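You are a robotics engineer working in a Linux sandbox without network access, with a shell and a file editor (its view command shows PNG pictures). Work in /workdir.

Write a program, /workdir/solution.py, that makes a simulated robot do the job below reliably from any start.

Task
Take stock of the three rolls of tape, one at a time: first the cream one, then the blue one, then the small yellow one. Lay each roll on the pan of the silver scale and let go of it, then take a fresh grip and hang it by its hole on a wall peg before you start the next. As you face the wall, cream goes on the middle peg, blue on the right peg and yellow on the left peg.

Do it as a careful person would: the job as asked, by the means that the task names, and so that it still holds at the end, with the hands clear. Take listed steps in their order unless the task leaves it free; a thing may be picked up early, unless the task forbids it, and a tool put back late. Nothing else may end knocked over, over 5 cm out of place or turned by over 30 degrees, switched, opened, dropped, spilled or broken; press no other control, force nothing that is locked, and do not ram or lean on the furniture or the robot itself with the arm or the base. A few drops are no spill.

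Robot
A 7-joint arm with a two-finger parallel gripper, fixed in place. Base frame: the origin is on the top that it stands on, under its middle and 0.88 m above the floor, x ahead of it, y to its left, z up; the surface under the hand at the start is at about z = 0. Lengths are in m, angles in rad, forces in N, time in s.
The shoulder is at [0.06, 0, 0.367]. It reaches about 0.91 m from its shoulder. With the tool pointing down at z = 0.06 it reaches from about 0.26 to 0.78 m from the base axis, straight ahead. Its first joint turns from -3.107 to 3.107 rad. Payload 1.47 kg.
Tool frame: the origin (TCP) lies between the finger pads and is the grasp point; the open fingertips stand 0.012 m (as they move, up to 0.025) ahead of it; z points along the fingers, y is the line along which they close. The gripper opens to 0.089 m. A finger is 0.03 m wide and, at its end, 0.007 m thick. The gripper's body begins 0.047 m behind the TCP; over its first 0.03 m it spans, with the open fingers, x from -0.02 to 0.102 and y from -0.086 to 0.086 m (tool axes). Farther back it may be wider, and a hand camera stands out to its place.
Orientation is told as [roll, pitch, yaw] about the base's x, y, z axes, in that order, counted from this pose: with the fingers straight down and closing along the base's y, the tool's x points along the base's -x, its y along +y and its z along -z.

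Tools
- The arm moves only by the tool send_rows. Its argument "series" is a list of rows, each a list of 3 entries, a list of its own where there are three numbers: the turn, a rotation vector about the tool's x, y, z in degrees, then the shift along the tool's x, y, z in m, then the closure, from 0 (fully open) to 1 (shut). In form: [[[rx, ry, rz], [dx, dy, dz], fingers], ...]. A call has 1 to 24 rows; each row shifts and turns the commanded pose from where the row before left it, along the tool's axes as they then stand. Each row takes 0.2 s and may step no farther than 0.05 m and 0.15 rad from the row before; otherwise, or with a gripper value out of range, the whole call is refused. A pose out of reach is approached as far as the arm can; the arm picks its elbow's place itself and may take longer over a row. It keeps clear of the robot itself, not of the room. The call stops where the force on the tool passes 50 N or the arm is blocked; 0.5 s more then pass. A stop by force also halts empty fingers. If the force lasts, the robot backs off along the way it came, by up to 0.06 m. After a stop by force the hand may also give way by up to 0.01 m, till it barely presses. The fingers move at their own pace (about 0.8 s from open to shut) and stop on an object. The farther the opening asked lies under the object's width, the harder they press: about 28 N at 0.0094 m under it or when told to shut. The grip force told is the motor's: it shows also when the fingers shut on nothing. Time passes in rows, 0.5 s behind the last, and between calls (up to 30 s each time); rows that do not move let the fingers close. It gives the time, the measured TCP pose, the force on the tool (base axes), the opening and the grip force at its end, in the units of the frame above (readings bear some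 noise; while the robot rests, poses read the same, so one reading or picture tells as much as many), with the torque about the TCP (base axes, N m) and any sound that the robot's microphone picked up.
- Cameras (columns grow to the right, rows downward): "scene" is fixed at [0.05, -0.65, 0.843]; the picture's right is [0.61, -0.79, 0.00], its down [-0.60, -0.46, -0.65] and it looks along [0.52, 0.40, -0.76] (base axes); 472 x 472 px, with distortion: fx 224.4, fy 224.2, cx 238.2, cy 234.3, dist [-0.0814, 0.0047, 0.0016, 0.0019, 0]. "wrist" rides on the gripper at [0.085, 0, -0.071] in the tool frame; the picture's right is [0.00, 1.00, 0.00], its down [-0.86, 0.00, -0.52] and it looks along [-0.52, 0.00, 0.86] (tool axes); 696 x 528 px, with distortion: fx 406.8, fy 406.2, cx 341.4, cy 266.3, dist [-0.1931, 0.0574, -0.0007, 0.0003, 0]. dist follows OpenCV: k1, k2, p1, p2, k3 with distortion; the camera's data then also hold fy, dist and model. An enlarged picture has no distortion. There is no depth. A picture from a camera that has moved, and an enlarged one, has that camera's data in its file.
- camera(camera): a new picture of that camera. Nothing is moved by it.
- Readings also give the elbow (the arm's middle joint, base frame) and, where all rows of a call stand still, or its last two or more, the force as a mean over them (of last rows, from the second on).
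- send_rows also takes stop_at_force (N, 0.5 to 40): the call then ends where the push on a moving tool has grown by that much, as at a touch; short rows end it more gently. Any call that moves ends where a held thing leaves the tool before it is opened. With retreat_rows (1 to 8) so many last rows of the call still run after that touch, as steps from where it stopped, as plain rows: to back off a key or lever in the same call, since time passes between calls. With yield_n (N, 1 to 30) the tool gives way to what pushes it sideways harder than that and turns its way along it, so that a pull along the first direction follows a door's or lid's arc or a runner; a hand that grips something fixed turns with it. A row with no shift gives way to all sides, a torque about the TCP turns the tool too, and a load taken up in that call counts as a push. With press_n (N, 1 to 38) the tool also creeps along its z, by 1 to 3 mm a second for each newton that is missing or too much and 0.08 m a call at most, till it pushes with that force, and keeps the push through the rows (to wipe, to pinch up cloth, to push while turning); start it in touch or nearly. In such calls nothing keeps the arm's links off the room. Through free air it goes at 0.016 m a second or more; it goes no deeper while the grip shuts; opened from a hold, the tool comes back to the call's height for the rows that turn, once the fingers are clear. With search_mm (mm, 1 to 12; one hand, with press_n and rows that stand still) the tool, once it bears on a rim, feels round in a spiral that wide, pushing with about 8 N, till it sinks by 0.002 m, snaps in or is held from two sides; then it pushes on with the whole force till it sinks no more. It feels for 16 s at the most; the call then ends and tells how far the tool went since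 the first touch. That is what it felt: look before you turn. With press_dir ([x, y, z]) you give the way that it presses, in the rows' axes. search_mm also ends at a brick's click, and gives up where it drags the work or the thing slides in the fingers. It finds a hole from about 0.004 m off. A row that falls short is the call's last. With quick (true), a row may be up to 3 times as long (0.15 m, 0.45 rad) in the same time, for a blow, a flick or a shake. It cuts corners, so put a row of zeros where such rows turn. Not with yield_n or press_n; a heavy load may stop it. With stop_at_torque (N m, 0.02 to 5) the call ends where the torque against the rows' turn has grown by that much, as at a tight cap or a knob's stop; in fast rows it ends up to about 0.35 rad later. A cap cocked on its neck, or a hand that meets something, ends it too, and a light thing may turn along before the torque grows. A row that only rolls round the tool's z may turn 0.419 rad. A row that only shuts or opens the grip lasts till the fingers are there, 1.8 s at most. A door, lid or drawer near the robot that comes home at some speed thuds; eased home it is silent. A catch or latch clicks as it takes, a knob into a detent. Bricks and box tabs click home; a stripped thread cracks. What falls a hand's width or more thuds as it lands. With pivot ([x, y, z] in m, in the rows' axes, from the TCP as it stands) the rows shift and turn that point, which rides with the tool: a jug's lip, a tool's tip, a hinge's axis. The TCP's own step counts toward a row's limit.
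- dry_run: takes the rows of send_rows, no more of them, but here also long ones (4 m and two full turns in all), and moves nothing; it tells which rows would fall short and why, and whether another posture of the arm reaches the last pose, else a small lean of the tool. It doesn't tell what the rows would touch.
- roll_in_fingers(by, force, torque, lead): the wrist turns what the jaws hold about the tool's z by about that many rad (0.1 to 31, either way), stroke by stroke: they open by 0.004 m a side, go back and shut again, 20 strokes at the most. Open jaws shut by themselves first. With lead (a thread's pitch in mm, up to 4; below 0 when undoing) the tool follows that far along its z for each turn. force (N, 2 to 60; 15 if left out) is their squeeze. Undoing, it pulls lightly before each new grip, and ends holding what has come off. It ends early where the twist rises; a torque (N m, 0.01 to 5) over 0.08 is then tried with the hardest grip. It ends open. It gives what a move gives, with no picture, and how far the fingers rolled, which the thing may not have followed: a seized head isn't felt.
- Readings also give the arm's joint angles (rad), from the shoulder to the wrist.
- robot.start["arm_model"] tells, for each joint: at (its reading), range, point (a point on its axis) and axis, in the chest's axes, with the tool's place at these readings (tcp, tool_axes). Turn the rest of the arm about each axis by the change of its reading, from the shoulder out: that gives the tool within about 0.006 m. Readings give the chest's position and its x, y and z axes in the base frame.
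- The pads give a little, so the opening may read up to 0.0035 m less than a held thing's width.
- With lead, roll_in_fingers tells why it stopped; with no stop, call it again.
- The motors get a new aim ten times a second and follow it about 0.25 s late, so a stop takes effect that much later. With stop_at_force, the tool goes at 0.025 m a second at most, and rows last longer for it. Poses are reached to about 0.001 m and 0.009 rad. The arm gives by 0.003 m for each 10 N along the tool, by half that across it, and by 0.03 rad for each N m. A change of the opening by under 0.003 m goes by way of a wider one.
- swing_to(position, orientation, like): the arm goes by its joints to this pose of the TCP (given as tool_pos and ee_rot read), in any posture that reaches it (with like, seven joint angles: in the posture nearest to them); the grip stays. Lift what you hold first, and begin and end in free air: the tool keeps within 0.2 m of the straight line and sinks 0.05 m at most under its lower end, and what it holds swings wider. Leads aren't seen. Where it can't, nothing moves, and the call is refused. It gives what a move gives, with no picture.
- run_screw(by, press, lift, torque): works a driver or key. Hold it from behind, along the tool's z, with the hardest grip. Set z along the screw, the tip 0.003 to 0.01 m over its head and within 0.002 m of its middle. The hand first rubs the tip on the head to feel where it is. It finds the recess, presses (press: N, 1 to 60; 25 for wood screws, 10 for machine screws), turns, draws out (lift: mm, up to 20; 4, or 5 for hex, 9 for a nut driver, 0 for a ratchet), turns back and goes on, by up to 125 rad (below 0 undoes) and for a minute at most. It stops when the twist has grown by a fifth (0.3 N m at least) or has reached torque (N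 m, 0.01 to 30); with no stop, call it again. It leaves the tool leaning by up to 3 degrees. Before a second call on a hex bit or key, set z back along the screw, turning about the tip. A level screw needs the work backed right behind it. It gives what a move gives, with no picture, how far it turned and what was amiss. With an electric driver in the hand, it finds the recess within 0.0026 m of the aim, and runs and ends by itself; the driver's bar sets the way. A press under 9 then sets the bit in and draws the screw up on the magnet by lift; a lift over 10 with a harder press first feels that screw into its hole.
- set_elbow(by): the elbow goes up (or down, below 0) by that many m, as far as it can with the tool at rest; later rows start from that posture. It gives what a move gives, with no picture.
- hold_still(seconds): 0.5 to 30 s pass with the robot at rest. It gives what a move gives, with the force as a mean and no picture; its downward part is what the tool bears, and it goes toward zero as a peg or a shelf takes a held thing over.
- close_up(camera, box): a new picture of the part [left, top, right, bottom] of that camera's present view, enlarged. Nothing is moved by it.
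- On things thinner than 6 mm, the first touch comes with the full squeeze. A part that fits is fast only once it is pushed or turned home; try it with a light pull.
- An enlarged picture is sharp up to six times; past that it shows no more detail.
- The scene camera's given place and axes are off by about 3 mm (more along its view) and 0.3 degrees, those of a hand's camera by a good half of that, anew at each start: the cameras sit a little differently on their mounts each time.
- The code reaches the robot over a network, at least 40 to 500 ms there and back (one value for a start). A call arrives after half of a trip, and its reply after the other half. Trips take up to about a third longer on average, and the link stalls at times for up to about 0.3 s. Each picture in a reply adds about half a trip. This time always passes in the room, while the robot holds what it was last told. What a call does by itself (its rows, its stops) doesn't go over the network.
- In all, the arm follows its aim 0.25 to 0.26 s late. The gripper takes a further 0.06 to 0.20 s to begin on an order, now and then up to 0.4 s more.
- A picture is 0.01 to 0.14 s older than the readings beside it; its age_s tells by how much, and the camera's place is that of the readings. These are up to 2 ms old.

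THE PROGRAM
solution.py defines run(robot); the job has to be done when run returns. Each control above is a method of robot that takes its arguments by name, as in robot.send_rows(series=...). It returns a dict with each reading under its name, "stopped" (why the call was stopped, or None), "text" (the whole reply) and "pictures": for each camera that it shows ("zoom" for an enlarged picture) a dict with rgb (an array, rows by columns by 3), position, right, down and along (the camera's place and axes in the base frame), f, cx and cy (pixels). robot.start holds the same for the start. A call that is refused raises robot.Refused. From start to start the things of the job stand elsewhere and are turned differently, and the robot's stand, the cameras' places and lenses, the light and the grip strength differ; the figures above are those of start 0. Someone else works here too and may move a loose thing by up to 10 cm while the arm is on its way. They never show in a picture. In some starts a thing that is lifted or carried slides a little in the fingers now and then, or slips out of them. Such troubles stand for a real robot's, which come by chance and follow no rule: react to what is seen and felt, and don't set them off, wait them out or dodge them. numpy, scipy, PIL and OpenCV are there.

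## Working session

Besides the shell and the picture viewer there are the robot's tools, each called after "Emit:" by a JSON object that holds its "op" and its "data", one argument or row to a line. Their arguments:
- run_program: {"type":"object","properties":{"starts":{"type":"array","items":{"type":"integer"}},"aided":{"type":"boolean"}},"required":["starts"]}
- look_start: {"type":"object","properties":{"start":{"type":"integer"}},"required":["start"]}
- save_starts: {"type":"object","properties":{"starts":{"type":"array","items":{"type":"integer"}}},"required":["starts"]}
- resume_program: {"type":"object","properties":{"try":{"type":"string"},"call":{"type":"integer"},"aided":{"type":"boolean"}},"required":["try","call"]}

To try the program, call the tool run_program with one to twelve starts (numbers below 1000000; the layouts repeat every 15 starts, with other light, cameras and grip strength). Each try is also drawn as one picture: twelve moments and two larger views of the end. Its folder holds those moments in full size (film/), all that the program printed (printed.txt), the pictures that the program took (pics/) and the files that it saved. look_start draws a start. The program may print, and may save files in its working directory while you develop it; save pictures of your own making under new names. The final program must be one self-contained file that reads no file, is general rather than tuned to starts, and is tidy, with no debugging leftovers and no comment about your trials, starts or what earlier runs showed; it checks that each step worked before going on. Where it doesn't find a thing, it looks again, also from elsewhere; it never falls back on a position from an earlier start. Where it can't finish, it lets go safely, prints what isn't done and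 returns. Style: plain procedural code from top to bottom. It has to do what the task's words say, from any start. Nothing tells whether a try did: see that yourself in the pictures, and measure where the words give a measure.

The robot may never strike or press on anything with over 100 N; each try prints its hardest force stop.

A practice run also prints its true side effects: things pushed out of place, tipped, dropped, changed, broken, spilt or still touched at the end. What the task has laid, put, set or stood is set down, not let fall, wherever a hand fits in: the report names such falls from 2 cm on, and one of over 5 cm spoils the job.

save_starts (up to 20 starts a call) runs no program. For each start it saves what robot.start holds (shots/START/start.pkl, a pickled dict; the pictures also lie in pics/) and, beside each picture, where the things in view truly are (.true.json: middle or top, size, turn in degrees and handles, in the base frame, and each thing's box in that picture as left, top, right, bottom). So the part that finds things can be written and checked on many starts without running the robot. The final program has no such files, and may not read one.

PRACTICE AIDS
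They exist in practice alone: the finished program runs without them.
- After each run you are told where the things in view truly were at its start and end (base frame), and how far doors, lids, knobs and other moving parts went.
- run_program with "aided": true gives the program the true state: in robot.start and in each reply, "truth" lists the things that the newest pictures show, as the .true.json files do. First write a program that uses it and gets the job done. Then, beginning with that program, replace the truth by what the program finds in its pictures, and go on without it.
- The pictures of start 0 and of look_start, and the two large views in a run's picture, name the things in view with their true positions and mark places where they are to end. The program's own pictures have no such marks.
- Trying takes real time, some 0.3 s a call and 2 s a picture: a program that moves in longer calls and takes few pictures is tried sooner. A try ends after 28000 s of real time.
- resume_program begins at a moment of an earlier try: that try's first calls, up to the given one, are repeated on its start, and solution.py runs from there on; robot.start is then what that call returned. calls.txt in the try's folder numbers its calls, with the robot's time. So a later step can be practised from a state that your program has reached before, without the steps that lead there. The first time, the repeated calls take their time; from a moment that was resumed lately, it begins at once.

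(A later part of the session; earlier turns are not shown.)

```bash
cd /workdir/dev; cat p2_pic.py p3_see.py
```

```text
# ---------------------------------------------------------------- pictures

def project(view, points):
    """Pixels of the points; those well outside the field of view land far off the picture."""
    local = (points - view["position"]) @ view["axes"].T
    depth = np.maximum(local[..., 2], 1e-4)
    x, y = np.clip(local[..., 0] / depth, -9, 9), np.clip(local[..., 1] / depth, -9, 9)
    k1, k2, p1, p2, k3 = view.get("dist", np.zeros(5))
    r2 = np.minimum(x * x + y * y, 2.5)
    gain = 1 + r2 * (k1 + r2 * (k2 + r2 * k3))
    u = x * gain + 2 * p1 * x * y + p2 * (r2 + 2 * x * x)
    v = y * gain + 2 * p2 * x * y + p1 * (r2 + 2 * y * y)
    return np.stack([view["cx"] + view["f"] * u, view["cy"] + view.get("fy", view["f"]) * v], -1).astype(np.float32)


def sample(image, pixels):
    """The image's values at the pixels (zero outside it)."""
    flat = pixels.reshape(-1, 2)
    padded = np.zeros((-(-len(flat) // 1024) * 1024, 2), np.float32)
    padded[:len(flat)] = flat
    values = cv2.remap(image, padded.reshape(-1, 1024, 2), None, cv2.INTER_LINEAR)
    return values.reshape(len(padded), -1)[:len(flat)].reshape(pixels.shape[:-1] + image.shape[2:])


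def outline_mask(view, solids):
    """Mask of the pixels that the convex solids, each given by points, cover."""
    mask = np.zeros(view["rgb"].shape[:2], np.uint8)
    for points in solids:
        points = points[(points - view["position"]) @ view["axes"][2] > 0.015]
        if len(points) > 2:
            cv2.fillConvexPoly(mask, cv2.convexHull(np.round(project(view, points)).astype(np.int32)), 1)
    return mask > 0


def box_points(middle, axes, half):
    steps = np.linspace(-1, 1, 7)
    return middle + (np.stack(np.meshgrid(steps, steps, [-1, 1]), -1).reshape(-1, 3) * half) @ axes.T


def body_solids():
    centres, radii, _ = robot_balls(NOW["joints"], NOW["opening"])
    shell = unit(box_points(0, np.eye(3), 1.0)[::3])
    solids = [centre + 1.15 * radius * shell for centre, radius in zip(centres[0, :14], radii)]
    return solids + [box_points(PLATE_MIDDLE, np.eye(3), PLATE_HALF + 0.003)]


def finger_solids():
    gap, tip = NOW["opening"] / 2, fingertip(NOW["opening"])
    parts = (([0, gap + 0.0035, tip - 0.022], [0.017, 0.0055, 0.023]),
             ([0, gap + 0.011, tip - 0.046], [0.018, 0.010, 0.011]),
             ([0, gap + 0.022, tip - 0.064], [0.012, 0.020, 0.014]))
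    return [box_points(NOW["place"] + NOW["axes"] @ (np.array(middle) * [1, side, 1]), NOW["axes"], half)
            for side in (-1, 1) for middle, half in parts]


def free_of(view, solids):
    """One where neither the solids nor the picture's border are in the way, else zero."""
    return np.pad(~outline_mask(view, solids)[2:-2, 2:-2], 2).astype(np.float32)


def held_pose():
    _, centre, axis = NOW["held"]
    return NOW["place"] + NOW["axes"] @ centre, NOW["axes"] @ axis


def prepare(picture):
    """A view: the picture with its log colours and a mask of what the robot itself doesn't hide."""
    view = dict(picture, axes=np.array([picture["right"], picture["down"], picture["along"]]))
    logs = np.log(cv2.GaussianBlur(picture["rgb"].astype(np.float32), (0, 0), 0.8) + 8)
    red, green, blue = np.moveaxis(logs, -1, 0)
    view["colour"] = np.dstack([logs.mean(2), red - blue, green - (red + blue) / 2])
    view["free"] = free_of(view, body_solids() + finger_solids())
    view["rolls"] = dict(ROOM["rolls"])
    if NOW["held"]:
        view["rolls"][NOW["held"][0]] = held_pose()
    if "grey" not in ROOM:
        light, warm, tint = np.moveaxis(view["colour"], -1, 0)
        pale = view["colour"][(light > np.median(light) - 0.3) & (np.abs(warm) < 0.35) & (np.abs(tint) < 0.1)]
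        counts, edges = np.histogram(pale[:, 1], np.arange(-0.2, 0.35, 0.005))
        counts = ndimage.gaussian_filter1d(counts.astype(float), 3)
        peaks = (counts == ndimage.maximum_filter1d(counts, 15)) & (counts > 0.3 * counts.max())
        ROOM["grey"] = np.median(pale[np.abs(pale[:, 1] - edges[:-1][peaks][0]) < 0.03], axis=0) * [0, 1, 1]
    view["colour"] -= ROOM["grey"].astype(np.float32)
    view["layers"] = np.dstack([view["colour"], view["free"]])
    return view


def snapshot(robot):
    picture = robot.camera(camera="wrist")["pictures"]["wrist"]
    dbg_save(picture)  # DBG
    return prepare(picture)


def is_wood(colour):
    return (colour[..., 1] > 0.085) & (colour[..., 1] < 0.55) & (np.abs(colour[..., 2] - 0.02) < 0.06)


def is_grey(colour):
    return (np.abs(colour[..., 1] + 0.03) < 0.10) & (np.abs(colour[..., 2]) < 0.05)


def plane_points(middle, half, cell, axes=np.eye(3)):
    """A square grid of points in the plane of the first two axes; columns run along the first."""
    steps = np.arange(-round(half / cell), round(half / cell) + 1) * cell
    return middle + steps[None, :, None] * axes[:, 0] + steps[:, None, None] * axes[:, 1]


def look_at(robot, target, eyes):
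    """Take a picture of the target from one of these camera places; the earlier ones are preferred."""
    upper_middle = turn([1, 0, 0], -0.13) @ CAMERA_AXES
    places, axes, rank = [], [], []
    for i, eye in enumerate(eyes):
        for spin in np.arange(0, 2 * np.pi, np.pi / 8):
            axes.append(frame_along(target - eye) @ turn(UP, spin) @ upper_middle)
            places.append(eye - axes[-1] @ CAMERA_PLACE)
            rank.append(i)
    joints, index = postures(np.array(places), np.array(axes))
    roomy = clearance(joints, NOW["opening"], NOW["held"]) > 0.03
    joints, index = joints[roomy], index[roomy]
    for i in np.argsort(distance_to_go(joints) + awkwardness(joints) + 0.6 * np.array(rank)[index])[:5]:
        if travel(robot, joints[i]):
            return snapshot(robot)
    return None


# ---------------------------------------------------------------- the wall

def find_wall(views):
    """The wall rises behind the nearest long edge of the bench that lies well away from the robot."""
    cell = 0.004
    grid = plane_points(np.zeros(3), 1.1, cell)
    points, normals = [], []
    for view in views:
        pixels = project(view, grid)
        colour, free = sample(view["colour"], pixels), sample(view["free"], pixels) > 0.99
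        wood = ndimage.binary_opening(is_wood(colour) & free, iterations=2)
        grey = ndimage.binary_opening(is_grey(colour) & free, iterations=5)
        slope = np.stack(np.gradient(ndimage.gaussian_filter(wood.astype(float), 3))[::-1], -1)
        rim = wood & ~ndimage.binary_erosion(wood) & ndimage.binary_dilation(grey, iterations=5)
        points.append(grid[rim][:, :2])
        normals.append(unit(slope[rim] + 1e-9))
    points, normals = np.vstack(points), np.vstack(normals)
    edges = []
    for angle in np.radians(np.arange(0, 360, 1.0)):
        out = level(angle)[:2]
        facing = points[(normals @ out > 0.9) & (points @ out < -0.35)]
        if len(facing) > 30:
            counts = (np.abs((facing @ out)[:, None] - facing[::3] @ out) < 0.006).sum(0)
            edges.append((counts.max(), out, facing[::3][counts.argmax()] @ out))
    longest = max([count for count, _, _ in edges], default=0)
    if longest * cell < 0.2:
        return False
    nearest = max(offset for count, _, offset in edges if count > 0.4 * longest)
    _, out, offset = max((edge for edge in edges if edge[2] > nearest - 0.12), key=lambda edge: edge[0])
    for tolerance in (0.012, 0.008, 0.005):
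        inliers = points[(normals @ out > 0.85) & (np.abs(points @ out - offset) < tolerance)]
        across = np.linalg.svd(inliers - inliers.mean(0), full_matrices=False)[2][1]
        out = across * np.sign(across @ out)
        offset = inliers.mean(0) @ out
    ROOM.update(out=np.r_[out, 0], right=np.cross(UP, np.r_[out, 0]), wall=offset - cell / 2)
    return True


# ---------------------------------------------------------------- fitting shapes to pictures

def best_fit(score, spread, rounds=12, count=250):
    """The offsets from zero that maximise score(offsets, blur), by ever narrower random search; and their score."""
    middle, spread = np.zeros(len(spread)), np.array(spread, float)
    cloud = np.diag(spread)
    for i in range(rounds):
        trials = middle + RANDOM.normal(size=(count, len(spread))) @ cloud
        trials[0] = middle
        best = trials[np.argsort(-score(trials, max(0.0, 1 - 2 * i / rounds)))[:count // 10]]
        cloud = np.linalg.cholesky(np.cov(np.vstack([best, middle]).T) + np.diag((0.01 * spread) ** 2 + 1e-14)).T * 1.1
        middle = best[:8].mean(0)
    return middle, score(middle[None], 0.0)[0]


def correlate(image, kernel):
    return cv2.filter2D(image.astype(np.float32), -1, kernel.astype(np.float32), borderType=cv2.BORDER_CONSTANT)


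# ---------------------------------------------------------------- the pegs

def peg_samples():
    """Points along a peg from its foot, and the peg's direction at each."""
    root, bend, tip = peg_points(np.zeros(3))
    points = np.vstack([np.linspace(root, bend, 12)[1:], np.linspace(bend, tip, 7)[1:-1]])
    return points, np.array([unit(bend - root)] * 11 + [unit(tip - bend)] * 5)


def dark_line(view, points, across):
    """How much darker each point is than both its neighbours across, and whether all three are in view."""
    middle, left, right = (sample(view["layers"], project(view, points + side * across)) for side in (0, -1, 1))
    seen = np.minimum(left[..., 3], right[..., 3]) > 0.99
    return np.clip(np.minimum(left[..., 0], right[..., 0]) - middle[..., 0], -0.02, 0.08) * seen, seen


def peg_feet(rows):
    """The three feet of each row of pegs, which is given as (right, out, height, spacing)."""
    right, out, height, spacing = np.moveaxis(np.asarray(rows)[..., None, None], -3, 0)
    return at_wall(right + spacing * np.array([[-1], [0], [1]]), out, height)


def peg_plainness(views, rows, blur=0.0, part=slice(None)):
    """How plainly each of the three pegs of each row shows in the views."""
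    points, directions = (array[part] for array in peg_samples())
    points = peg_feet(rows)[:, :, None] + points
    darkness, count = 0, 0
    for view in views:
        across = unit(np.cross(directions, points[0] - view["position"])) * (0.0045 + 0.003 * blur)
        dark, seen = dark_line(view, points, across)
        darkness, count = darkness + dark.sum(2), count + seen.sum(2)
    return darkness / np.maximum(count, 2 * len(directions))


def fit_pegs(views, row):
    """The row of pegs refined on the views, or None unless all three show; the raised tips fix its depth."""
    row = row + best_fit(lambda shifts, blur: peg_plainness(views, row + shifts, blur).sum(1), [0.003] * 4)[0]
    slid = row + np.arange(-0.03, 0.03, 0.001)[:, None] * [0, 1, 0, 0]
    row = slid[np.argmax(peg_plainness(views, slid, part=slice(11, None)).sum(1))]
    row = row + best_fit(lambda shifts, blur: peg_plainness(views, row + shifts).sum(1), [0.0012] * 4, rounds=6)[0]
    dbg("pegs", row.round(4), peg_plainness(views, [row]).round(3))  # DBG
    plainness = peg_plainness(views, [row])
    return row if plainness.min() > 0.012 and plainness.mean() > 0.025 else None


def find_pegs(views):
    """Search the wall for three evenly spaced pegs in a level row."""
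    cell = 0.0025
    rights, heights, gaps = np.arange(-1.0, 1.0, cell), np.arange(0.25, 0.6, cell), range(48, 130)
    grid = at_wall(rights[None, :, None], RAIL_DEPTH, heights[:, None, None])
    darkness, count = 0, 0
    points = peg_samples()[0][:11:2]
    for view in views:
        for point in points:
            dark, seen = dark_line(view, grid + point, 0.007 * ROOM["right"])
            darkness, count = darkness + dark, count + seen
    plain = np.sqrt(np.maximum(ndimage.gaussian_filter(darkness / np.maximum(count, 2 * len(points)), 0.8), 0))
    scores = np.array([plain * np.roll(plain, gap, 1) * np.roll(plain, -gap, 1) for gap in gaps])
    k, i, j = np.unravel_index(np.argmax(scores), scores.shape)
    return fit_pegs(views, np.array([rights[j], RAIL_DEPTH, heights[i], gaps[k] * cell]))


# ---------------------------------------------------------------- the rolls

def tape_likeness(colour, name):
    """From 0 to 1: how much the colours look like this roll's tape."""
    light, warm, tint = np.moveaxis(colour, -1, 0)
    if name == "blue":
        return np.clip((-warm - 0.15) / 0.15, 0, 1) * (tint < 0.15)
    if name == "yellow":
        return np.clip((warm - 0.15) / 0.10, 0, 1) * np.clip((tint - 0.035) / 0.03, 0, 1) * (tint < 0.5 * warm)
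    return np.clip((0.20 - warm) / 0.10, 0, 1) * (warm > -0.08) * (np.abs(tint) < 0.08) * (light > 4.2)


def roll_score(views, name, centres, axes, blur=0.0):
    """From 0 to 1: how well the views show the roll at each pose, by the three near and the two far rims."""
    size = ROLLS[name]
    band = (size["outer"] + size["core"]) / 2
    radii = np.array([size["outer"], size["core"], size["hole"], size["outer"], size["hole"], band, size["outer"]])
    heights = np.array([0.5, 0.5, 0.5, -0.5, -0.5, 0.5, 0.0]) * size["thick"]
    first = unit(np.cross(axes, frame_along(axes[0])[:, 0]))
    angles = np.arange(48)[:, None] * np.pi / 24
    spokes = first[:, None] * np.cos(angles) + np.cross(axes, first)[:, None] * np.sin(angles)
    total, count, coloured, samples = 0, 0, 0, 0
    for view in views:
        towards = view["position"] - centres
        over, aside = (axes * towards).sum(1, keepdims=True), (spokes * towards[:, None]).sum(2)
        normals = axes * np.sign(over)
        pixels = project(view, centres[:, None, None] + heights[:, None, None] * normals[:, None, None]
                         + radii[:, None, None] * spokes[:, None])
        tangents = np.roll(pixels[:, :5], 1, 2) - np.roll(pixels[:, :5], -1, 2)
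        reach = np.float32(0.8 + (0.0005 + 0.002 * blur) * view["f"] / np.linalg.norm(towards[0]))
        across = tangents[..., ::-1] * np.float32([reach, -reach]) / (np.linalg.norm(tangents, axis=-1, keepdims=True) + 1e-6)
        one, other = (sample(view["layers"], pixels[:, :5] + side * across) for side in (-1, 1))
        seen = np.minimum(one[..., 3], other[..., 3]) > 0.99
        seen[:, :3] &= np.abs(over[..., None]) > size["thick"] / 2
        seen[:, 3] &= aside > size["outer"]
        seen[:, 4] &= hole_shows(size, towards, np.abs(over), aside)
        change = (one - other)[..., :3] * np.float32([1, 1.5, 1.5])
        step = np.sqrt(np.maximum((change * np.roll(change, 1, 2)).sum(3), 0))
        total, count = total + (step / (step + 0.12) * seen).sum((1, 2)), count + seen.sum((1, 2))
        tape = sample(view["layers"], pixels[:, 5:])
        shown = (tape[..., 3] > 0.99) & seen[:, [0, 3]]
        coloured, samples = coloured + (tape_likeness(tape[..., :3], name) * shown).sum((1, 2)), samples + shown.sum((1, 2))
    return total / np.maximum(count, 120) * np.minimum(0.3 + 2.5 * coloured / np.maximum(samples, 1), 1)


def hole_shows(size, towards, over, aside):
    """Which points of the hole's far rim can be seen through the hole, from so far over and aside of its centre."""
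    share = size["thick"] / (over + size["thick"] / 2)
    lateral = (towards ** 2).sum(1, keepdims=True) - over ** 2
    return ((1 - share) * size["hole"]) ** 2 + 2 * share * (1 - share) * size["hole"] * aside + share ** 2 * lateral < size["hole"] ** 2


def fit_roll(views, name, centre, axis, shifts, tilts=()):
    """Refine a roll's pose; shifts and tilts are the directions in which it is uncertain, by their lengths."""
    shifts, tilts = np.array(shifts), np.array(tilts).reshape(-1, 3)

    def poses(offsets):
        turns = Rotation.from_rotvec(offsets[:, len(shifts):] @ tilts)
        return centre + offsets[:, :len(shifts)] @ shifts, turns.apply(np.array(axis))

    def score(trials, blur):
        return roll_score(views, name, *poses(trials), blur) - 0.003 * (trials ** 2).sum(1)

    offsets, best = best_fit(score, np.ones(len(shifts) + len(tilts)), rounds=10 + 2 * len(tilts), count=100 + 50 * len(tilts))
    centres, axes = poses(offsets[None])
    return centres[0], axes[0], best


def flat_roll_spots(view, name, floor, middle, half):
    """The likeliest centres, within a square, of this roll if it lies flat on a floor of that height."""
    size, cell = ROLLS[name], 0.002
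    grid = plane_points(np.r_[middle[:2], floor + size["thick"]], half + size["outer"], cell)
    pixels = project(view, grid)
    colour = sample(view["colour"], pixels)
    free = ndimage.binary_erosion(sample(view["free"], pixels) > 0.99, iterations=2)
    slope_y, slope_x = np.gradient(cv2.GaussianBlur(colour, (0, 0), 0.7) * [1, 1.5, 1.5], axis=(0, 1))
    weight = free / ((slope_x ** 2 + slope_y ** 2).sum(2) + 0.02 ** 2)
    spot = plane_points(np.zeros(3), size["outer"] + 0.004, cell)
    radius, angle = np.hypot(spot[..., 0], spot[..., 1]), np.arctan2(spot[..., 1], spot[..., 0])
    rims = sum(np.exp(-((radius - r) / 0.0018) ** 2) / r for r in (size["outer"], (size["core"] + size["hole"]) / 2))
    face = (radius > size["core"] + 0.002) & (radius < size["outer"] - 0.002)
    roundness = (correlate((slope_x ** 2 - slope_y ** 2).sum(2) * weight, rims * np.cos(2 * angle))
                 + correlate((2 * slope_x * slope_y).sum(2) * weight, rims * np.sin(2 * angle))) / rims.sum()
    score = roundness * correlate(tape_likeness(colour, name) * free, face / face.sum())
    peaks = np.argwhere((score == ndimage.maximum_filter(score, 15)) & (score > 0.08))
    return [grid[tuple(peak)] - size["thick"] / 2 * UP for peak in sorted(peaks, key=lambda peak: -score[tuple(peak)])[:2]]


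def find_flat_roll(views, name, middle, half):
    """Centre, axis and score of the roll where it lies flat, on the bench or on the scale; or None."""
    fits = []
    for view in views:
        for floor in (0.0, SCALE_TOP):
            for spot in flat_roll_spots(view, name, floor, middle, half):
                if floor == floor_at(spot) and all(np.linalg.norm(spot - fit[0]) > 0.006 for fit in fits):
                    fits.append(fit_roll(views, name, spot, UP, 0.005 * np.eye(3)[:2]))
    return max(fits, key=lambda fit: fit[2], default=None)


def fit_freely(views, name, centre, axis, shift, tilt):
    return fit_roll(views, name, centre, axis, shift * np.eye(3), tilt * frame_along(axis).T[:2])


def find_fallen_roll(views, name, middle, half):
    """Centre, axis and score of the roll if it leans or stands on its edge, from two or more views."""
    size, cell = ROLLS[name], 0.005
    grid = plane_points(np.r_[middle[:2], 0.6 * size["outer"]], half, cell)
    tape = sum(tape_likeness(sample(view["colour"], project(view, grid)), name) * sample(view["free"], project(view, grid))
               for view in views)
    blobs = ndimage.gaussian_filter(tape, 0.5 * size["outer"] / cell) - ndimage.gaussian_filter(tape, 1.2 * size["outer"] / cell)
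    peaks = sorted(np.argwhere(blobs == ndimage.maximum_filter(blobs, 11)), key=lambda peak: -blobs[tuple(peak)])
    fits = []
    for spot in [grid[tuple(peak)] for peak in peaks[:3]]:
        tilts, bearings = np.minimum(RANDOM.uniform(0, 2.0, 4000), np.pi / 2), RANDOM.uniform(0, 2 * np.pi, 4000)
        axes = np.column_stack([np.sin(tilts) * np.cos(bearings), np.sin(tilts) * np.sin(bearings), np.cos(tilts)])
        centres = spot + RANDOM.normal(0, 0.25 * size["outer"], (4000, 3))
        centres[:, 2] = floor_at(spot) * RANDOM.random(4000) + size["outer"] * np.sin(tilts) + size["thick"] / 2 * np.cos(tilts)
        scores = roll_score(views, name, centres, axes, blur=2.0)
        fits += [fit_freely(views, name, centres[i], axes[i], 0.006, 0.12) for i in np.argsort(-scores)[:3]]
    centre, axis, _ = max(fits, key=lambda fit: fit[2])
    return fit_freely(views, name, centre, axis, 0.003, 0.06)


# ---------------------------------------------------------------- the scale

def floor_at(point):
    if "scale" not in ROOM:
        return 0.0
    middle, axes = ROOM["scale"]
    return SCALE_TOP if (np.abs((point - middle) @ axes)[:2] < SCALE_HALF).all() else 0.0


def roll_solid(name, centre, axis, extra):
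    size = ROLLS[name]
    return np.vstack([circle(centre + side * size["thick"] / 2 * axis, axis, size["outer"] + extra, 24) for side in (-1, 1)])


def steel_layers(view):
    """Per pixel: +1 for bare grey, -1 for wood or paint, 0 where a roll or the robot hides the view; and the mask."""
    hiding = [roll_solid(name, *pose, 0.003) for name, pose in view["rolls"].items()]
    free = view["free"] * ~outline_mask(view, hiding)
    light, warm, tint = np.moveaxis(view["colour"], -1, 0)
    grey = np.minimum((0.07 - warm) / 0.07, np.minimum(warm + 0.28, 0.09 - np.abs(tint)) / 0.03)
    return np.dstack([np.clip(grey, -1, 1) * free, free]).astype(np.float32)


def fit_scale(views, middle, angle, spread):
    """The scale's middle and the angle of its length, refined on its outline; and the outline's contrast (up to 2)."""
    steps = np.linspace(-0.75, 0.75, 14)
    normals = np.repeat([[1, 0], [-1, 0], [0, 1], [0, -1]], len(steps), axis=0)
    outline = (normals + np.tile(steps, 4)[:, None] * np.abs(normals[:, ::-1])) * SCALE_HALF
    layers = [steel_layers(view) for view in views]

    def score(trials, blur):
        turns = Rotation.from_rotvec((angle + trials[:, 2:]) * UP).as_matrix()[:, :, :2]
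        total, count = 0, 0
        for view, layer in zip(views, layers):
            for reach in (0.003 + 0.006 * blur, 0.009 + 0.012 * blur):
                inside, outside = (sample(layer, project(view, middle + trials[:, None] * [1, 1, 0] + (
                    outline + side * reach * normals) @ turns.transpose(0, 2, 1))) for side in (-1, 1))
                seen = np.minimum(inside[..., 1], outside[..., 1]) > 0.99
                total, count = total + ((inside[..., 0] - outside[..., 0]) * seen).sum(1), count + seen.sum(1)
        return total / np.maximum(count, len(outline))

    offsets, contrast = best_fit(score, [spread, spread, 6 * spread])
    return middle + offsets * [1, 1, 0], angle + offsets[2], contrast


def find_scale(views, middle, half):
    """The middle of the scale's top within a square, the angle of its length, and its contrast."""
    cell = 0.005
    grid = plane_points(np.r_[middle[:2], SCALE_TOP], half + 0.15, cell)
    summed = sum(sample(steel_layers(view), project(view, grid)) for view in views)
    grey = summed[..., 0] / np.maximum(summed[..., 1], 1)
    if "wall" in ROOM:
        grey *= grid @ ROOM["out"] > ROOM["wall"]
    spot, scores = plane_points(np.zeros(3), 0.16, cell), []
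    angles = np.radians(np.arange(0, 180, 5))
    for angle in angles:
        edge = box_distance((spot @ turn(UP, angle))[..., :2], SCALE_HALF)
        inside, around = edge < -0.003, (edge > 0.003) & (edge < 0.02)
        scores.append(correlate(grey, inside / inside.sum() - around / around.sum()))
    k, row, column = np.unravel_index(np.argmax(scores), np.shape(scores))
    return fit_scale(views, grid[row, column], angles[k], 0.005)


def display_marks(views, middle, angle):
    """How much dark print the end of the scale in this direction shows, or None if it is hidden."""
    along, across = np.meshgrid(np.arange(0.070, 0.102, 0.001), np.arange(-0.072, 0.072, 0.001))
    strip = middle + along[..., None] * level(angle) + across[..., None] * level(angle + np.pi / 2)
    marks = []
    for view in views:
        pixels = project(view, strip)
        light, seen = sample(view["colour"], pixels)[..., 0], sample(steel_layers(view), pixels)[..., 1] > 0.99
        if seen.mean() > 0.9:
            light = np.where(seen, light, np.median(light))
            marks.append(np.clip(ndimage.grey_closing(light, 23) - light - 0.05, 0, 0.3)[seen].mean())
    return max(marks, default=None)


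def update_scale(views, middle, half):
    """Look for the scale within a square and note it, with its first axis towards the display."""
    middle, angle, contrast = find_scale(views, middle, half)
    marks = [display_marks(views, middle, angle + end) for end in (0, np.pi)]
    dbg("scale", middle.round(4), round(np.degrees(angle), 1), round(contrast, 2), marks)  # DBG
    if contrast < 0.9:
        return False
    if "scale" in ROOM and abs(ROOM["scale"][1][:, 0] @ level(angle)) > 0.7:
        reverse = ROOM["scale"][1][:, 0] @ level(angle) < 0
    elif marks != [None, None]:
        reverse = np.argmax([0.02 if mark is None else mark for mark in marks])
    else:
        return False
    ROOM["scale"] = (middle, turn(UP, angle + np.pi * reverse))
    return True


def scale_in_place(views):
    """Whether the views show the scale's outline where it was noted."""
    middle, axes = ROOM["scale"]
    angle = np.arctan2(axes[1, 0], axes[0, 0])
    seen_middle, seen_angle, contrast = fit_scale(views, middle, angle, 0.006)
    dbg("scale there?", (seen_middle - middle).round(4), round(np.degrees(seen_angle - angle), 1), round(contrast, 2))  # DBG
    return contrast > 0.9 and np.linalg.norm(seen_middle - middle) < 0.009 and abs(seen_angle - angle) < 0.12


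def pan_middle():
    middle, axes = ROOM["scale"]
    return middle - PAN_OFFSET * axes[:, 0]


def note_roll(views, name, fit, least_score):
    """Note the roll's fitted pose if the fit is good enough; says whether it was."""
    dbg("roll", name, fit and (fit[0].round(4), fit[1].round(2), round(float(fit[2]), 2)))  # DBG
    if fit is None or fit[2] < least_score:
        return False
    for rolls in [ROOM["rolls"]] + [view["rolls"] for view in views]:
        rolls[name] = fit[:2]
    return True


# ---------------------------------------------------------------- everything else on the bench

def update_clutter(views):
    """Carve the space over the bench: all is taken as solid until a view shows a known surface through it."""
    cell, corner = 0.01, np.array([-0.95, -0.95, 0.015])
    if "solid" not in ROOM:
        ROOM["solid"] = np.ones((191, 191, round(CLUTTER_HEIGHT / cell) - 1), bool)
        ROOM["wood"] = np.zeros((191, 191), np.uint8)
    ground = corner * [1, 1, 0] + cell * np.stack(np.meshgrid(range(191), range(191), 0, indexing="ij"), -1)[:, :, 0]
    for view in views:
        light, warm, tint = np.moveaxis(view["colour"], -1, 0)
        wood = is_wood(view["colour"]) & (view["free"] > 0)
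        known = [roll_solid(name, *pose, 0.005) for name, pose in view["rolls"].items() if pose[0][2] < 0.04]
        if "scale" in ROOM:
            middle, axes = ROOM["scale"]
            known.append(box_points(middle - SCALE_TOP / 2 * UP, axes, np.r_[SCALE_HALF + 0.006, SCALE_TOP / 2]))
        floor = np.full(wood.shape, 1.0, np.float32)
        floor[(tint > 0.2) & (np.abs(warm) < 0.35) | (tint < -0.15) & (warm > 0.4)] = BIN_HEIGHT
        floor[ndimage.binary_closing(wood | outline_mask(view, known), iterations=2)] = 0
        cells = np.argwhere(ROOM["solid"])
        points = corner + cell * cells
        seen = sample(np.dstack([floor, view["free"]]), project(view, points))
        ROOM["solid"][tuple(cells[(seen[:, 1] > 0.99) & (seen[:, 0] < points[:, 2])].T)] = False
        ROOM["wood"] |= ndimage.binary_opening(sample(wood.astype(np.float32), project(view, ground)) > 0.9, iterations=2)
    bench = cv2.fillConvexPoly(np.zeros_like(ROOM["wood"]), cv2.convexHull(cv2.findNonZero(ROOM["wood"])), 1) > 0
    bench = ndimage.binary_erosion(bench, iterations=3) & (box_distance((ground - PLATE_MIDDLE)[..., :2], PLATE_HALF[:2]) > 0.01)
    solid = ROOM["solid"] & (bench & (ground @ ROOM["out"] > ROOM["wall"] + 0.03))[..., None]
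    solid = np.logical_and.accumulate(ndimage.binary_closing(solid, np.ones((1, 1, 3))) | solid, axis=2)
    ROOM["clutter"] = (corner, cell, (ndimage.distance_transform_edt(~solid) - 0.5) * cell)
```

```bash
cd /workdir/dev; cat p4_task.py
```

```text
# ---------------------------------------------------------------- looking round

def look_round(robot, bearings):
    """Views of the bench from near the robot's own foot, where no wall can be."""
    foot = ARM["points"][0] * [1, 1, 0]
    views = [look_at(robot, foot + 0.40 * level(bearing),
                     [foot + out * level(bearing) + up * UP for out, up in ((0.28, 0.62), (0.24, 0.66), (0.32, 0.58))])
             for bearing in bearings]
    return [view for view in views if view]


def look_down(robot, spot, sides, height):
    """Views of a spot on the bench from above, shifted sideways along the wall."""
    outward = unit((spot - ARM["points"][0]) * [1, 1, 0])
    reach = (spot - ARM["points"][0]) @ outward
    above = spot + outward * (np.clip(reach, 0.30, 0.62) - reach) + height * UP
    above = above + ROOM["out"] * max(0.0, 0.17 - (above @ ROOM["out"] - ROOM["wall"]))
    views = [look_at(robot, spot, [above + side * ROOM["right"] + up * UP + out * ROOM["out"]
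                                   for up, out in ((0.0, 0.0), (0.08, 0.06), (0.22, 0.10))]) for side in sides]
    return [view for view in views if view]


def look_at_wall(robot, right, aim, eyes):
    """A view, in a list, of a place at the pegs' height; eyes are (out from the wall, height)."""
    view = look_at(robot, at_wall(aim, 0.05, 0.42), [at_wall(right, *eye) for eye in eyes])
    return [view] if view else []


def survey_bench(robot):
    """Find the wall, the scale and the rolls, turning farther round as long as something is missing."""
    views = [prepare(robot.start["pictures"]["wrist"])]
    ahead = np.arctan2(*(NOW["place"] - ARM["points"][0])[1::-1])
    away = 1 if ahead > 0 else -1
    for bearings in ([0.5, -0.4, -1.3], [-2.2, 1.4], [0.0, -0.9, -1.8]):
        views += look_round(robot, ahead + away * np.array(bearings))
        find_wall(views)
        update_scale(views, np.zeros(3), 0.8)
        for name in ROLLS:
            if name not in ROOM["rolls"]:
                note_roll(views, name, find_flat_roll(views, name, np.zeros(3), 0.85), FAIR_FIT)
        if "wall" in ROOM and "scale" in ROOM and len(ROOM["rolls"]) == len(ROLLS):
            break
    if "wall" not in ROOM or "scale" not in ROOM:
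        return False
    update_clutter(views)
    return True


def survey_pegs(robot):
    """Find the pegs from afar, beginning over the scale, then measure them from close by."""
    views, row = [], None
    for shifts in ([-0.12, 0.12], [0.35, -0.35], [0.0, 0.55, -0.55]):
        for right in ROOM["scale"][0] @ ROOM["right"] + np.array(shifts):
            views += look_at_wall(robot, right, right, ((0.35, 0.68), (0.30, 0.63), (0.26, 0.62), (0.40, 0.73)))
        row = find_pegs(views) if len(views) > 1 else None
        if row is not None:
            break
    else:
        return False
    ROOM["pegs"] = list(peg_feet(row))
    for eye, aim in ((1.4, 0.8), (0.4, 0.6), (-0.4, -0.6), (-1.4, -0.8)):
        views += look_at_wall(robot, row[0] + eye * row[3], row[0] + aim * row[3],
                              ((0.26, 0.59), (0.22, 0.58), (0.30, 0.63), (0.26, 0.48), (0.35, 0.68)))
    row = fit_pegs(views, row)
    if row is None:
        return False
    ROOM["pegs"] = list(peg_feet(row))
    update_clutter(views)
    return True


def in_view(views, point):
    return any(sample(view["free"], project(view, point[None]))[0] > 0 for view in views)


def locate_scale(robot):
    """Measure the scale anew from above."""
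    views = look_down(robot, ROOM["scale"][0], (-0.1, 0.1), 0.45)
    return bool(views) and update_scale(views, ROOM["scale"][0], 0.13)


def measure_roll(robot, name, spot):
    """Look at a spot from two sides and note how the roll lies there, and what has moved beside it."""
    views = look_down(robot, spot * [1, 1, 0], (-0.08, 0.08), 0.32)
    if len(views) < 2:
        return False
    if in_view(views, ROOM["scale"][0]) and not scale_in_place(views):
        locate_scale(robot)
    fit = find_flat_roll(views, name, spot, 0.14)
    if fit is not None:
        leaning = fit_freely(views, name, *fit[:2], 0.005, 0.12)
        dbg("flat %.2f leaning %.2f" % (fit[2], leaning[2]), (leaning[0] - fit[0]).round(4), leaning[1].round(2))  # DBG
        fit = leaning if leaning[2] > fit[2] + 0.04 and leaning[1] @ UP < np.cos(0.09) else fit
    if fit is None or fit[2] < GOOD_FIT:
        fit = max(filter(None, [fit, find_fallen_roll(views, name, spot, 0.16)]), key=lambda fit: fit[2])
    if not note_roll(views, name, fit, FAIR_FIT):
        return False
    for other, (centre, _) in list(ROOM["rolls"].items()):
        if other != name and centre[2] < 0.1 and in_view(views, centre):
            note_roll(views, other, find_flat_roll(views, other, centre, 0.13), GOOD_FIT)
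    update_clutter(views)
    return True


def locate_roll(robot, name):
    """Look at the roll where it was last seen; failing that, search the bench for it."""
    if name in ROOM["rolls"] and measure_roll(robot, name, ROOM["rolls"][name][0]):
        return True
    ROOM["rolls"].pop(name, None)
    middle = ROOM["pegs"][1] @ ROOM["right"]
    for right, out in ((0.0, 0.3), (0.25, 0.25), (-0.3, 0.25), (0.2, 0.5), (-0.2, 0.5)):
        spot = at_wall(middle + right, out, 0.0)
        views = look_down(robot, spot, (-0.1, 0.1), 0.5)
        for find in (find_flat_roll, find_fallen_roll):
            fit = find(views, name, spot, 0.35) if views else None
            dbg("search", name, fit)  # DBG
            if fit is not None and fit[2] > FAIR_FIT and measure_roll(robot, name, fit[0]):
                return True
    return False


# ---------------------------------------------------------------- planning grips and releases

def try_steps(steps, joints, index):
    """Take postures through the steps of the candidates they belong to; a cost for each, infinite if it fails.

    A step gives all candidates' tool places and axes, the opening, what is held and what that may touch.
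    """
    costs = np.full(len(index), np.inf)
    left, room, strain = np.arange(len(index)), np.full(len(index), np.inf), np.zeros(len(index))
    for places, axes, opening, held, touching in steps:
        if len(left):
            joints, reached = solve_joints(places[index[left]], axes[index[left]], joints, rounds=12)
            room = np.minimum(room, clearance(joints, opening, held, touching))
            strain = np.maximum(strain, awkwardness(joints))
            keep = reached & (room > LEAST_ROOM)
            left, joints, room, strain = left[keep], joints[keep], room[keep], strain[keep]
    costs[left] = strain + 70 * np.maximum(0.028 - room, 0)
    return costs


def rank_moves(steps, costs, **extras):
    """The best candidates as moves, best first: each with its cost, first posture, steps, places and axes."""
    joints, index = postures(*steps[0][:2])
    total = np.asarray(costs)[index] + distance_to_go(joints) + try_steps(steps, joints, index)
    order = np.argsort(total)[:np.isfinite(total).sum()]
    order = order[np.sort(np.unique(index[order], return_index=True)[1])][:8]
    return [dict(extras, cost=total[k], joints=joints[k], places=np.array([step[0][i] for step in steps]), axes=steps[0][1][i],
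                 steps=[(places[[i]], axes[[i]], *rest) for places, axes, *rest in steps]) for k, i in zip(order, index[order])]


def open_width(name):
    return min(grip_width(name) + 0.024, WIDE_OPEN)


def grip_styles(name):
    """Ways to hold a roll: (lean of the fingers about their closing line, its centre and axis in the tool frame)."""
    size, width = ROLLS[name], grip_width(name)
    offset = size["outer"] - width / 2
    styles = []
    for lean in np.radians([0, -15, 15, -30, 30, -45, 45]):
        axis = turn([0, 1, 0], lean) @ -UP
        pad = (fingertip(width) - 0.008) * UP
        depth = 0.004 + 0.015 * abs(np.sin(lean)) + 0.008 * np.cos(lean) - size["thick"] / 2
        styles += [(lean, pad - depth * axis + [0, side, 0], axis) for side in sorted({-offset, offset})]
    return styles


def holding_poses(centre, axis, roll_axis, count):
    """Tool axes and TCP offsets that give a held roll this axis in the room, for so many spins about it."""
    axes = np.array([frame_along(roll_axis) @ turn(UP, 2 * np.pi * i / count) @ frame_along(axis).T for i in range(count)])
    return axes, -axes @ centre


def hanging_moves(held, tilts, swivels, spins):
    """Ranked ways to thread the held roll on its peg: in front, at the hook, threaded, resting, free, withdrawn."""
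    name, centre, axis = held
    size, peg = ROLLS[name], ("peg", ROLLS[name]["peg"])
    _, bend, tip = peg_points(ROOM["pegs"][size["peg"]])
    places, axes, costs = [], [], []
    for tilt, swivel, depth in itertools.product(np.radians(tilts), np.radians(swivels), (0.038, 0.024)):
        facing = turn(UP, swivel) @ (np.cos(tilt) * ROOM["out"] + np.sin(tilt) * UP)
        hook, threaded = (bend + tip) / 2, bend - depth * ROOM["out"] + 0.002 * UP
        drop = size["hole"] * np.cos(tilt) - PEG_RADIUS - size["thick"] / 2 * abs(np.sin(tilt))
        resting = threaded - (0.002 + drop) * UP
        way = np.array([hook + 0.055 * facing, hook, threaded, resting, resting + 0.04 * facing, resting + 0.10 * facing])
        turns, offsets = holding_poses(centre, axis, facing, spins)
        places.append(way[:, None] + offsets)
        axes.append(turns)
        costs += [1.3 * abs(tilt) + 2.0 * abs(swivel) - 20 * depth] * spins
    places, axes = np.concatenate(places, 1), np.concatenate(axes)
    shut, opened = grip_width(name), open_width(name)
    loads = [(shut, held, ()), (shut, None, ()), (shut, held, (peg,))] + [(opened, None, ())] * 3
    return rank_moves([(place, axes, *load) for place, load in zip(places, loads)], costs)


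def gripping_moves(name, to_hang):
    """Ranked grips on a roll (over it, halfway, at it), each with its hold; fit for hanging it if need be."""
    place, facing = ROOM["rolls"][name]
    touching = ("bench", "low things", name) + (("scale",) if floor_at(place) else ())
    moves = []
    for lean, centre, axis in grip_styles(name):
        cost = 1.2 * abs(lean) + RANDOM.uniform(0, 0.2)
        if to_hang:
            hangs = hanging_moves((name, centre, axis), [0, 15], [0], 12)
            cost += hangs[0]["cost"] if hangs else 12
        for face in (facing, -facing):
            if face @ UP > -0.2:
                axes, offsets = holding_poses(centre, axis, face, 24)
                approach = face if face @ UP > 0.7 else -axes[:, :, 2]
                steps = [(place + offsets + rise * approach, axes, open_width(name), None, touching) for rise in (HOVER, HOVER / 2, 0)]
                moves += rank_moves(steps, np.full(len(axes), cost), held=(name, centre, axis))
    return sorted(moves, key=lambda move: move["cost"])


def laying_moves(spots, costs):
    """Ranked ways to lay the held roll flat on one of these spots: over it, on it, released."""
    name, centre, axis = NOW["held"]
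    axes, offsets = holding_poses(centre, axis, UP, 24)
    places = (spots[:, None] + ROLLS[name]["thick"] / 2 * UP + offsets).reshape(-1, 3)
    axes, touching = np.tile(axes, (len(spots), 1, 1)), ("bench", "low things") + (("scale",) if floor_at(spots[0]) else ())
    steps = [(places + rise * UP, axes, grip_width(name), NOW["held"], touching) for rise in (HOVER, 0)]
    return rank_moves(steps + [(places, axes, open_width(name), None, touching)], np.repeat(costs, 24))


def can_finish(robot, move):
    """Whether the arm, as it stands, has the room and the reach for the move's steps."""
    if not np.isfinite(try_steps(move["steps"], NOW["joints"][None], np.zeros(1, int))[0]):
        dbg("no room after all")  # DBG
        return False
    text = robot.dry_run(series=rows_through(move["places"], [move["axes"]] * len(move["places"])))["text"]
    dbg("dry run:", text) if "every row" not in text else None  # DBG
    return "every row is in reach" in text


def begin_move(robot, moves):
    """Go to the start of the best of these moves that the arm can carry out, and return it."""
    for move in moves[:8]:
        if travel(robot, move["joints"]) and can_finish(robot, move):
            dbg("move", [m is move for m in moves].index(True), "of", len(moves), "cost %.2f" % move["cost"], NOW["joints"].round(2).tolist(), "room %.3f" % clearance(NOW["joints"], NOW["opening"], NOW["held"])[0])  # DBG
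            return move
    dbg("no move of", len(moves)) if not load_lost() else None  # DBG
    return None


# ---------------------------------------------------------------- handling a roll

def check_load(robot):
    """Measure how the roll now sits in the fingers; returns the view, or None if it isn't seen in them."""
    name = NOW["held"][0]
    view = snapshot(robot)
    close = [dict(view, layers=np.dstack([view["colour"], free_of(view, finger_solids())]))]
    x, y, z = NOW["axes"].T
    fits = [fit_roll(close, name, *held_pose(), [0.004 * x, 0.0015 * y, 0.004 * z], [0.02 * x, 0.07 * y])]
    while len(fits) < 6 and max(fit[2] for fit in fits) < GOOD_FIT:
        fits.append(fit_roll(close, name, *held_pose(), [0.009 * x, 0.002 * y, 0.009 * z], [0.04 * x, 0.25 * y]))
    centre, axis, score = max(fits, key=lambda fit: fit[2])
    dbg("load", name, "%.2f" % score, len(fits), "shift", (1000 * ((centre - NOW["place"]) @ NOW["axes"] - NOW["held"][1])).round(1), "axis", (axis @ NOW["axes"]).round(3), NOW["held"][2].round(3), NOW["opening"])  # DBG
    if score < POOR_FIT:
        note(robot.hold_still(seconds=0.5))
        return None
    NOW["held"] = (name, (centre - NOW["place"]) @ NOW["axes"], axis @ NOW["axes"])
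    view["rolls"][name] = (centre, axis)
    return view


def lower_to_touch(robot, place, axes):
    """Lower the held roll to where it should come to rest, slowly at the end; True once it is borne."""
    if move_straight(robot, place + 0.007 * UP, axes, guard=4):
        move_straight(robot, place - 0.009 * UP, axes, step=0.0008, guard=2)
    dbg("lowered", (1000 * (NOW["place"] - place)).round(1), NOW["force"], NOW["stopped"] and NOW["stopped"][:40])  # DBG
    return bool(NOW["stopped"]) and not load_lost() and NOW["place"][2] < place[2] + 0.010


def let_go(robot):
    """Open the fingers, and note the roll where they left it."""
    name = NOW["held"][0]
    ROOM["rolls"][name] = held_pose()
    NOW["held"] = None
    set_fingers(robot, open_width(name))


def pick_up(robot, name, to_hang):
    """Grip the roll, looking at it again from just above and once more in the fingers, and lift it."""
    set_fingers(robot, open_width(name))
    planned, facing = ROOM["rolls"][name]
    move = begin_move(robot, gripping_moves(name, to_hang))
    if move is None:
        return False
    views = [snapshot(robot)]
    if not note_roll(views, name, fit_roll(views, name, planned, facing, 0.003 * np.eye(3)[:2]), FAIR_FIT):
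        return False
    shift = ROOM["rolls"][name][0] - planned
    over, _, place = move["places"] + shift
    dbg("grip", name, place.round(3), move["held"][1].round(3), move["held"][2].round(2), "shift", shift.round(4))  # DBG
    if np.linalg.norm(shift) > 0.008:
        return False
    if move_straight(robot, over, move["axes"]) and move_straight(robot, place, move["axes"], guard=5):
        set_fingers(robot, grip_width(name) - 0.016)
        NOW["held"] = move["held"]
        if abs(NOW["opening"] - grip_width(name)) < 0.007 and check_load(robot) and np.linalg.norm(NOW["held"][1] - move["held"][1]) < 0.009:
            del ROOM["rolls"][name]
            move_straight(robot, over + 0.02 * UP, move["axes"])
            return not load_lost()
        dbg("BAD GRIP", NOW["opening"])  # DBG
        let_go(robot)
    move_straight(robot, over, move["axes"])
    return False


def lay_down(robot, move):
    """From the start of a laying move, lower the roll till it is borne, let go and draw back."""
    place = move["places"][1] + move["axes"] @ (move["steps"][1][3][1] - NOW["held"][1])
    borne = move_straight(robot, place + HOVER * UP, move["axes"]) and lower_to_touch(robot, place, move["axes"])
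    if borne:
        let_go(robot)
    if not load_lost():
        move_straight(robot, place + (HOVER + 0.02) * UP, move["axes"])
    return borne


def lay_on_pan(robot, name):
    """Lay the held roll on the pan, let go, draw back and wait; True if it is then seen lying there."""
    shifts = 0.6 * (PAN_HALF - ROLLS[name]["outer"]) * np.array([np.zeros(3)] + [level(i * np.pi / 3) for i in range(6)])
    for _ in range(5):
        planned = NOW["held"][2]
        move = begin_move(robot, laying_moves(pan_middle() + shifts, [0.0] + [0.8] * 6))
        view = move and check_load(robot)
        if not view:
            return False
        if not scale_in_place([view]):
            noted = pan_middle()
            if not locate_scale(robot):
                return False
            if np.linalg.norm(pan_middle() - noted) > 0.006 or not begin_move(robot, [move]):
                continue
        if NOW["held"][2] @ planned > np.cos(0.05):
            break
    else:
        return False
    if not lay_down(robot, move):
        return False
    note(robot.hold_still(seconds=2))
    views = [snapshot(robot)]
    fit = fit_roll(views, name, pan_middle() * UP + ROLLS[name]["thick"] / 2 * UP + ROOM["rolls"][name][0] * [1, 1, 0], UP, 0.004 * np.eye(3)[:2])
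    if not note_roll(views, name, fit, FAIR_FIT) and not measure_roll(robot, name, pan_middle()):
        return False
    if not scale_in_place(views) and not locate_scale(robot):
        return False
    centre, axis = ROOM["rolls"][name]
    return axis @ UP > 0.99 and np.abs((centre - pan_middle()) @ ROOM["scale"][1])[:2].max() < PAN_HALF + 0.005 - ROLLS[name]["outer"]


def put_aside(robot):
    """Lay a roll that can't be taken further on a free part of the bench."""
    spots = at_wall(ROOM["pegs"][1] @ ROOM["right"] + RANDOM.uniform(-0.25, 0.25, (300, 1)), RANDOM.uniform(0.15, 0.55, (300, 1)), 0.0)
    room = np.min([distance for key, distance in obstacle_distances(spots + 0.015 * UP).items()
                   if key not in ("bench", "low things")], axis=0)
    room = np.minimum(room, np.linalg.norm(spots[:, :2] - PLATE_MIDDLE[:2], axis=1) - 0.22)
    costs = np.linalg.norm(spots - pan_middle(), axis=1) - 10 * np.minimum(room, 0.11)
    best = np.argsort(costs)[:8]
    move = begin_move(robot, laying_moves(spots[best], costs[best]))
    dbg("PUT ASIDE", move and move["places"][1].round(3))  # DBG
    if move:
        check_load(robot)
        if not load_lost():
            lay_down(robot, move)


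def seen_hanging(views, name):
    """Whether the views show the roll hanging with its peg through the hole; notes its pose if so."""
    size = ROLLS[name]
    root, bend, _ = peg_points(ROOM["pegs"][size["peg"]])
    guesses = [bend - depth * ROOM["out"] - (size["hole"] - PEG_RADIUS) * UP for depth in (0.015, 0.035, 0.06)]
    shifts, tilts = [0.003 * ROOM["right"], 0.008 * ROOM["out"], 0.003 * UP], [0.06 * ROOM["right"], 0.15 * UP]
    fit = max((fit_roll(views, name, guess, ROOM["out"], shifts, tilts) for guess in guesses), key=lambda fit: fit[2])
    right, out, up = (fit[0] - root) @ np.column_stack([ROOM["right"], ROOM["out"], UP])
    dbg("hanging", name, "%.2f" % fit[2], np.round([right, out, up], 4), fit[1].round(2))  # DBG
    return np.hypot(right, up) < size["hole"] + 0.004 and 0 < out < PEG_LINE[2, 0] and note_roll(views, name, fit, FAIR_FIT)


def on_its_peg(robot, name):
    """Look at the roll's peg, from a second side too if the first view doesn't show the roll on it."""
    foot = ROOM["pegs"][ROLLS[name]["peg"]]
    for side in (-0.06, 0.06):
        view = look_at(robot, foot + 0.05 * ROOM["out"] - 0.03 * UP,
                       [foot + side * ROOM["right"] + out * ROOM["out"] + up * UP for out, up in ((0.27, 0.06), (0.25, 0.14), (0.32, 0.2))])
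        if view and seen_hanging([view], name):
            return True
    return False


def hang_up(robot, name):
    """Thread the held roll on its peg, lower it till the peg bears it, let go; True if it is then seen hanging."""
    for _ in range(5):
        _, planned_centre, planned_axis = NOW["held"]
        move = begin_move(robot, hanging_moves(NOW["held"], [0, 12, 24], [-12, 0, 12], 16))
        if move is None or check_load(robot) is None:
            return False
        shift = move["axes"] @ (planned_centre - NOW["held"][1])
        if np.linalg.norm(shift) < 0.006 and NOW["held"][2] @ planned_axis > np.cos(0.08):
            break
    else:
        return False
    front, hook, threaded, resting, _, withdrawn = move["places"] + shift
    axes = move["axes"]
    dbg("hang", name, "axis", held_pose()[1].round(2), "tool x", axes[:, 0].round(2), "z", axes[:, 2].round(2))  # DBG
    way_back = [front]
    for place in (front, hook, threaded):
        if not move_straight(robot, place, axes, guard=5) or load_lost():
            break
        way_back.append(place)
    borne = len(way_back) == 4 and lower_to_touch(robot, resting, axes)
    if not borne and not load_lost():
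        dbg("HANG ABORTED", len(way_back))  # DBG
        for place in reversed(way_back):
            if not move_straight(robot, place, axes, guard=10):
                break
        if not load_lost():
            return False
    let_go(robot)
    move_straight(robot, NOW["place"] + withdrawn - resting, axes, guard=6)
    return seen_hanging([snapshot(robot)], name) or on_its_peg(robot, name)


def free_the_hand(robot):
    """After a step that failed, lay aside what is still held, or note where it slipped out; True if the hand is empty."""
    for _ in range(3):
        if NOW["held"] and not load_lost():
            put_aside(robot)
    if load_lost():
        name = NOW["held"][0]
        dbg("SLIPPED", name, held_pose()[0].round(3))  # DBG
        let_go(robot)
        ROOM["rolls"][name] = (ROOM["rolls"][name][0] * [1, 1, 0] + ROLLS[name]["thick"] / 2 * UP, UP)
    return not NOW["held"]


def take_stock(robot, name):
    """Weigh and hang one roll, taking it up again after any mishap; returns what is left undone, if anything."""
    weighed = just_laid = False
    for _ in range(14):
        DBG["tag"] = name; dbg("==", name, "weighed" if weighed else "")  # DBG
        if not just_laid and not locate_roll(robot, name):
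            return "was not found"
        dbg_room("room_%s_%d" % (name, weighed))  # DBG
        just_laid = False
        if pick_up(robot, name, to_hang=weighed):
            if not weighed:
                weighed = just_laid = lay_on_pan(robot, name)
            elif hang_up(robot, name):
                return None
        if not free_the_hand(robot):
            return "could not be set down and is still in the hand"
    return "is weighed but not on its peg" if weighed else "is neither weighed nor hung"


def run(robot):
    load_arm(robot.start)
    note(robot.start)
    NOW.update(held=None, closure=0.0)
    ROOM.clear()
    ROOM.update(rolls={})
    dbg_start(robot.start); DBG["tag"] = "survey"  # DBG
    if not survey_bench(robot) or not survey_pegs(robot):
        print("Not done: no roll is weighed or hung, as the wall, the scale or the pegs were not found.")
        return
    for done, name in enumerate(ROLLS):
        trouble = take_stock(robot, name)
        if trouble:
            print(f"Not done: the {name} roll {trouble}. Not begun: {', '.join(list(ROLLS)[done + 1:]) or 'none'}.")
            return
    DBG["tag"] = "end"  # DBG
    set_fingers(robot, WIDE_OPEN)
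    for name in reversed(ROLLS):
        if not on_its_peg(robot, name):
            print(f"Not done: the {name} roll is not seen on its peg.")
```

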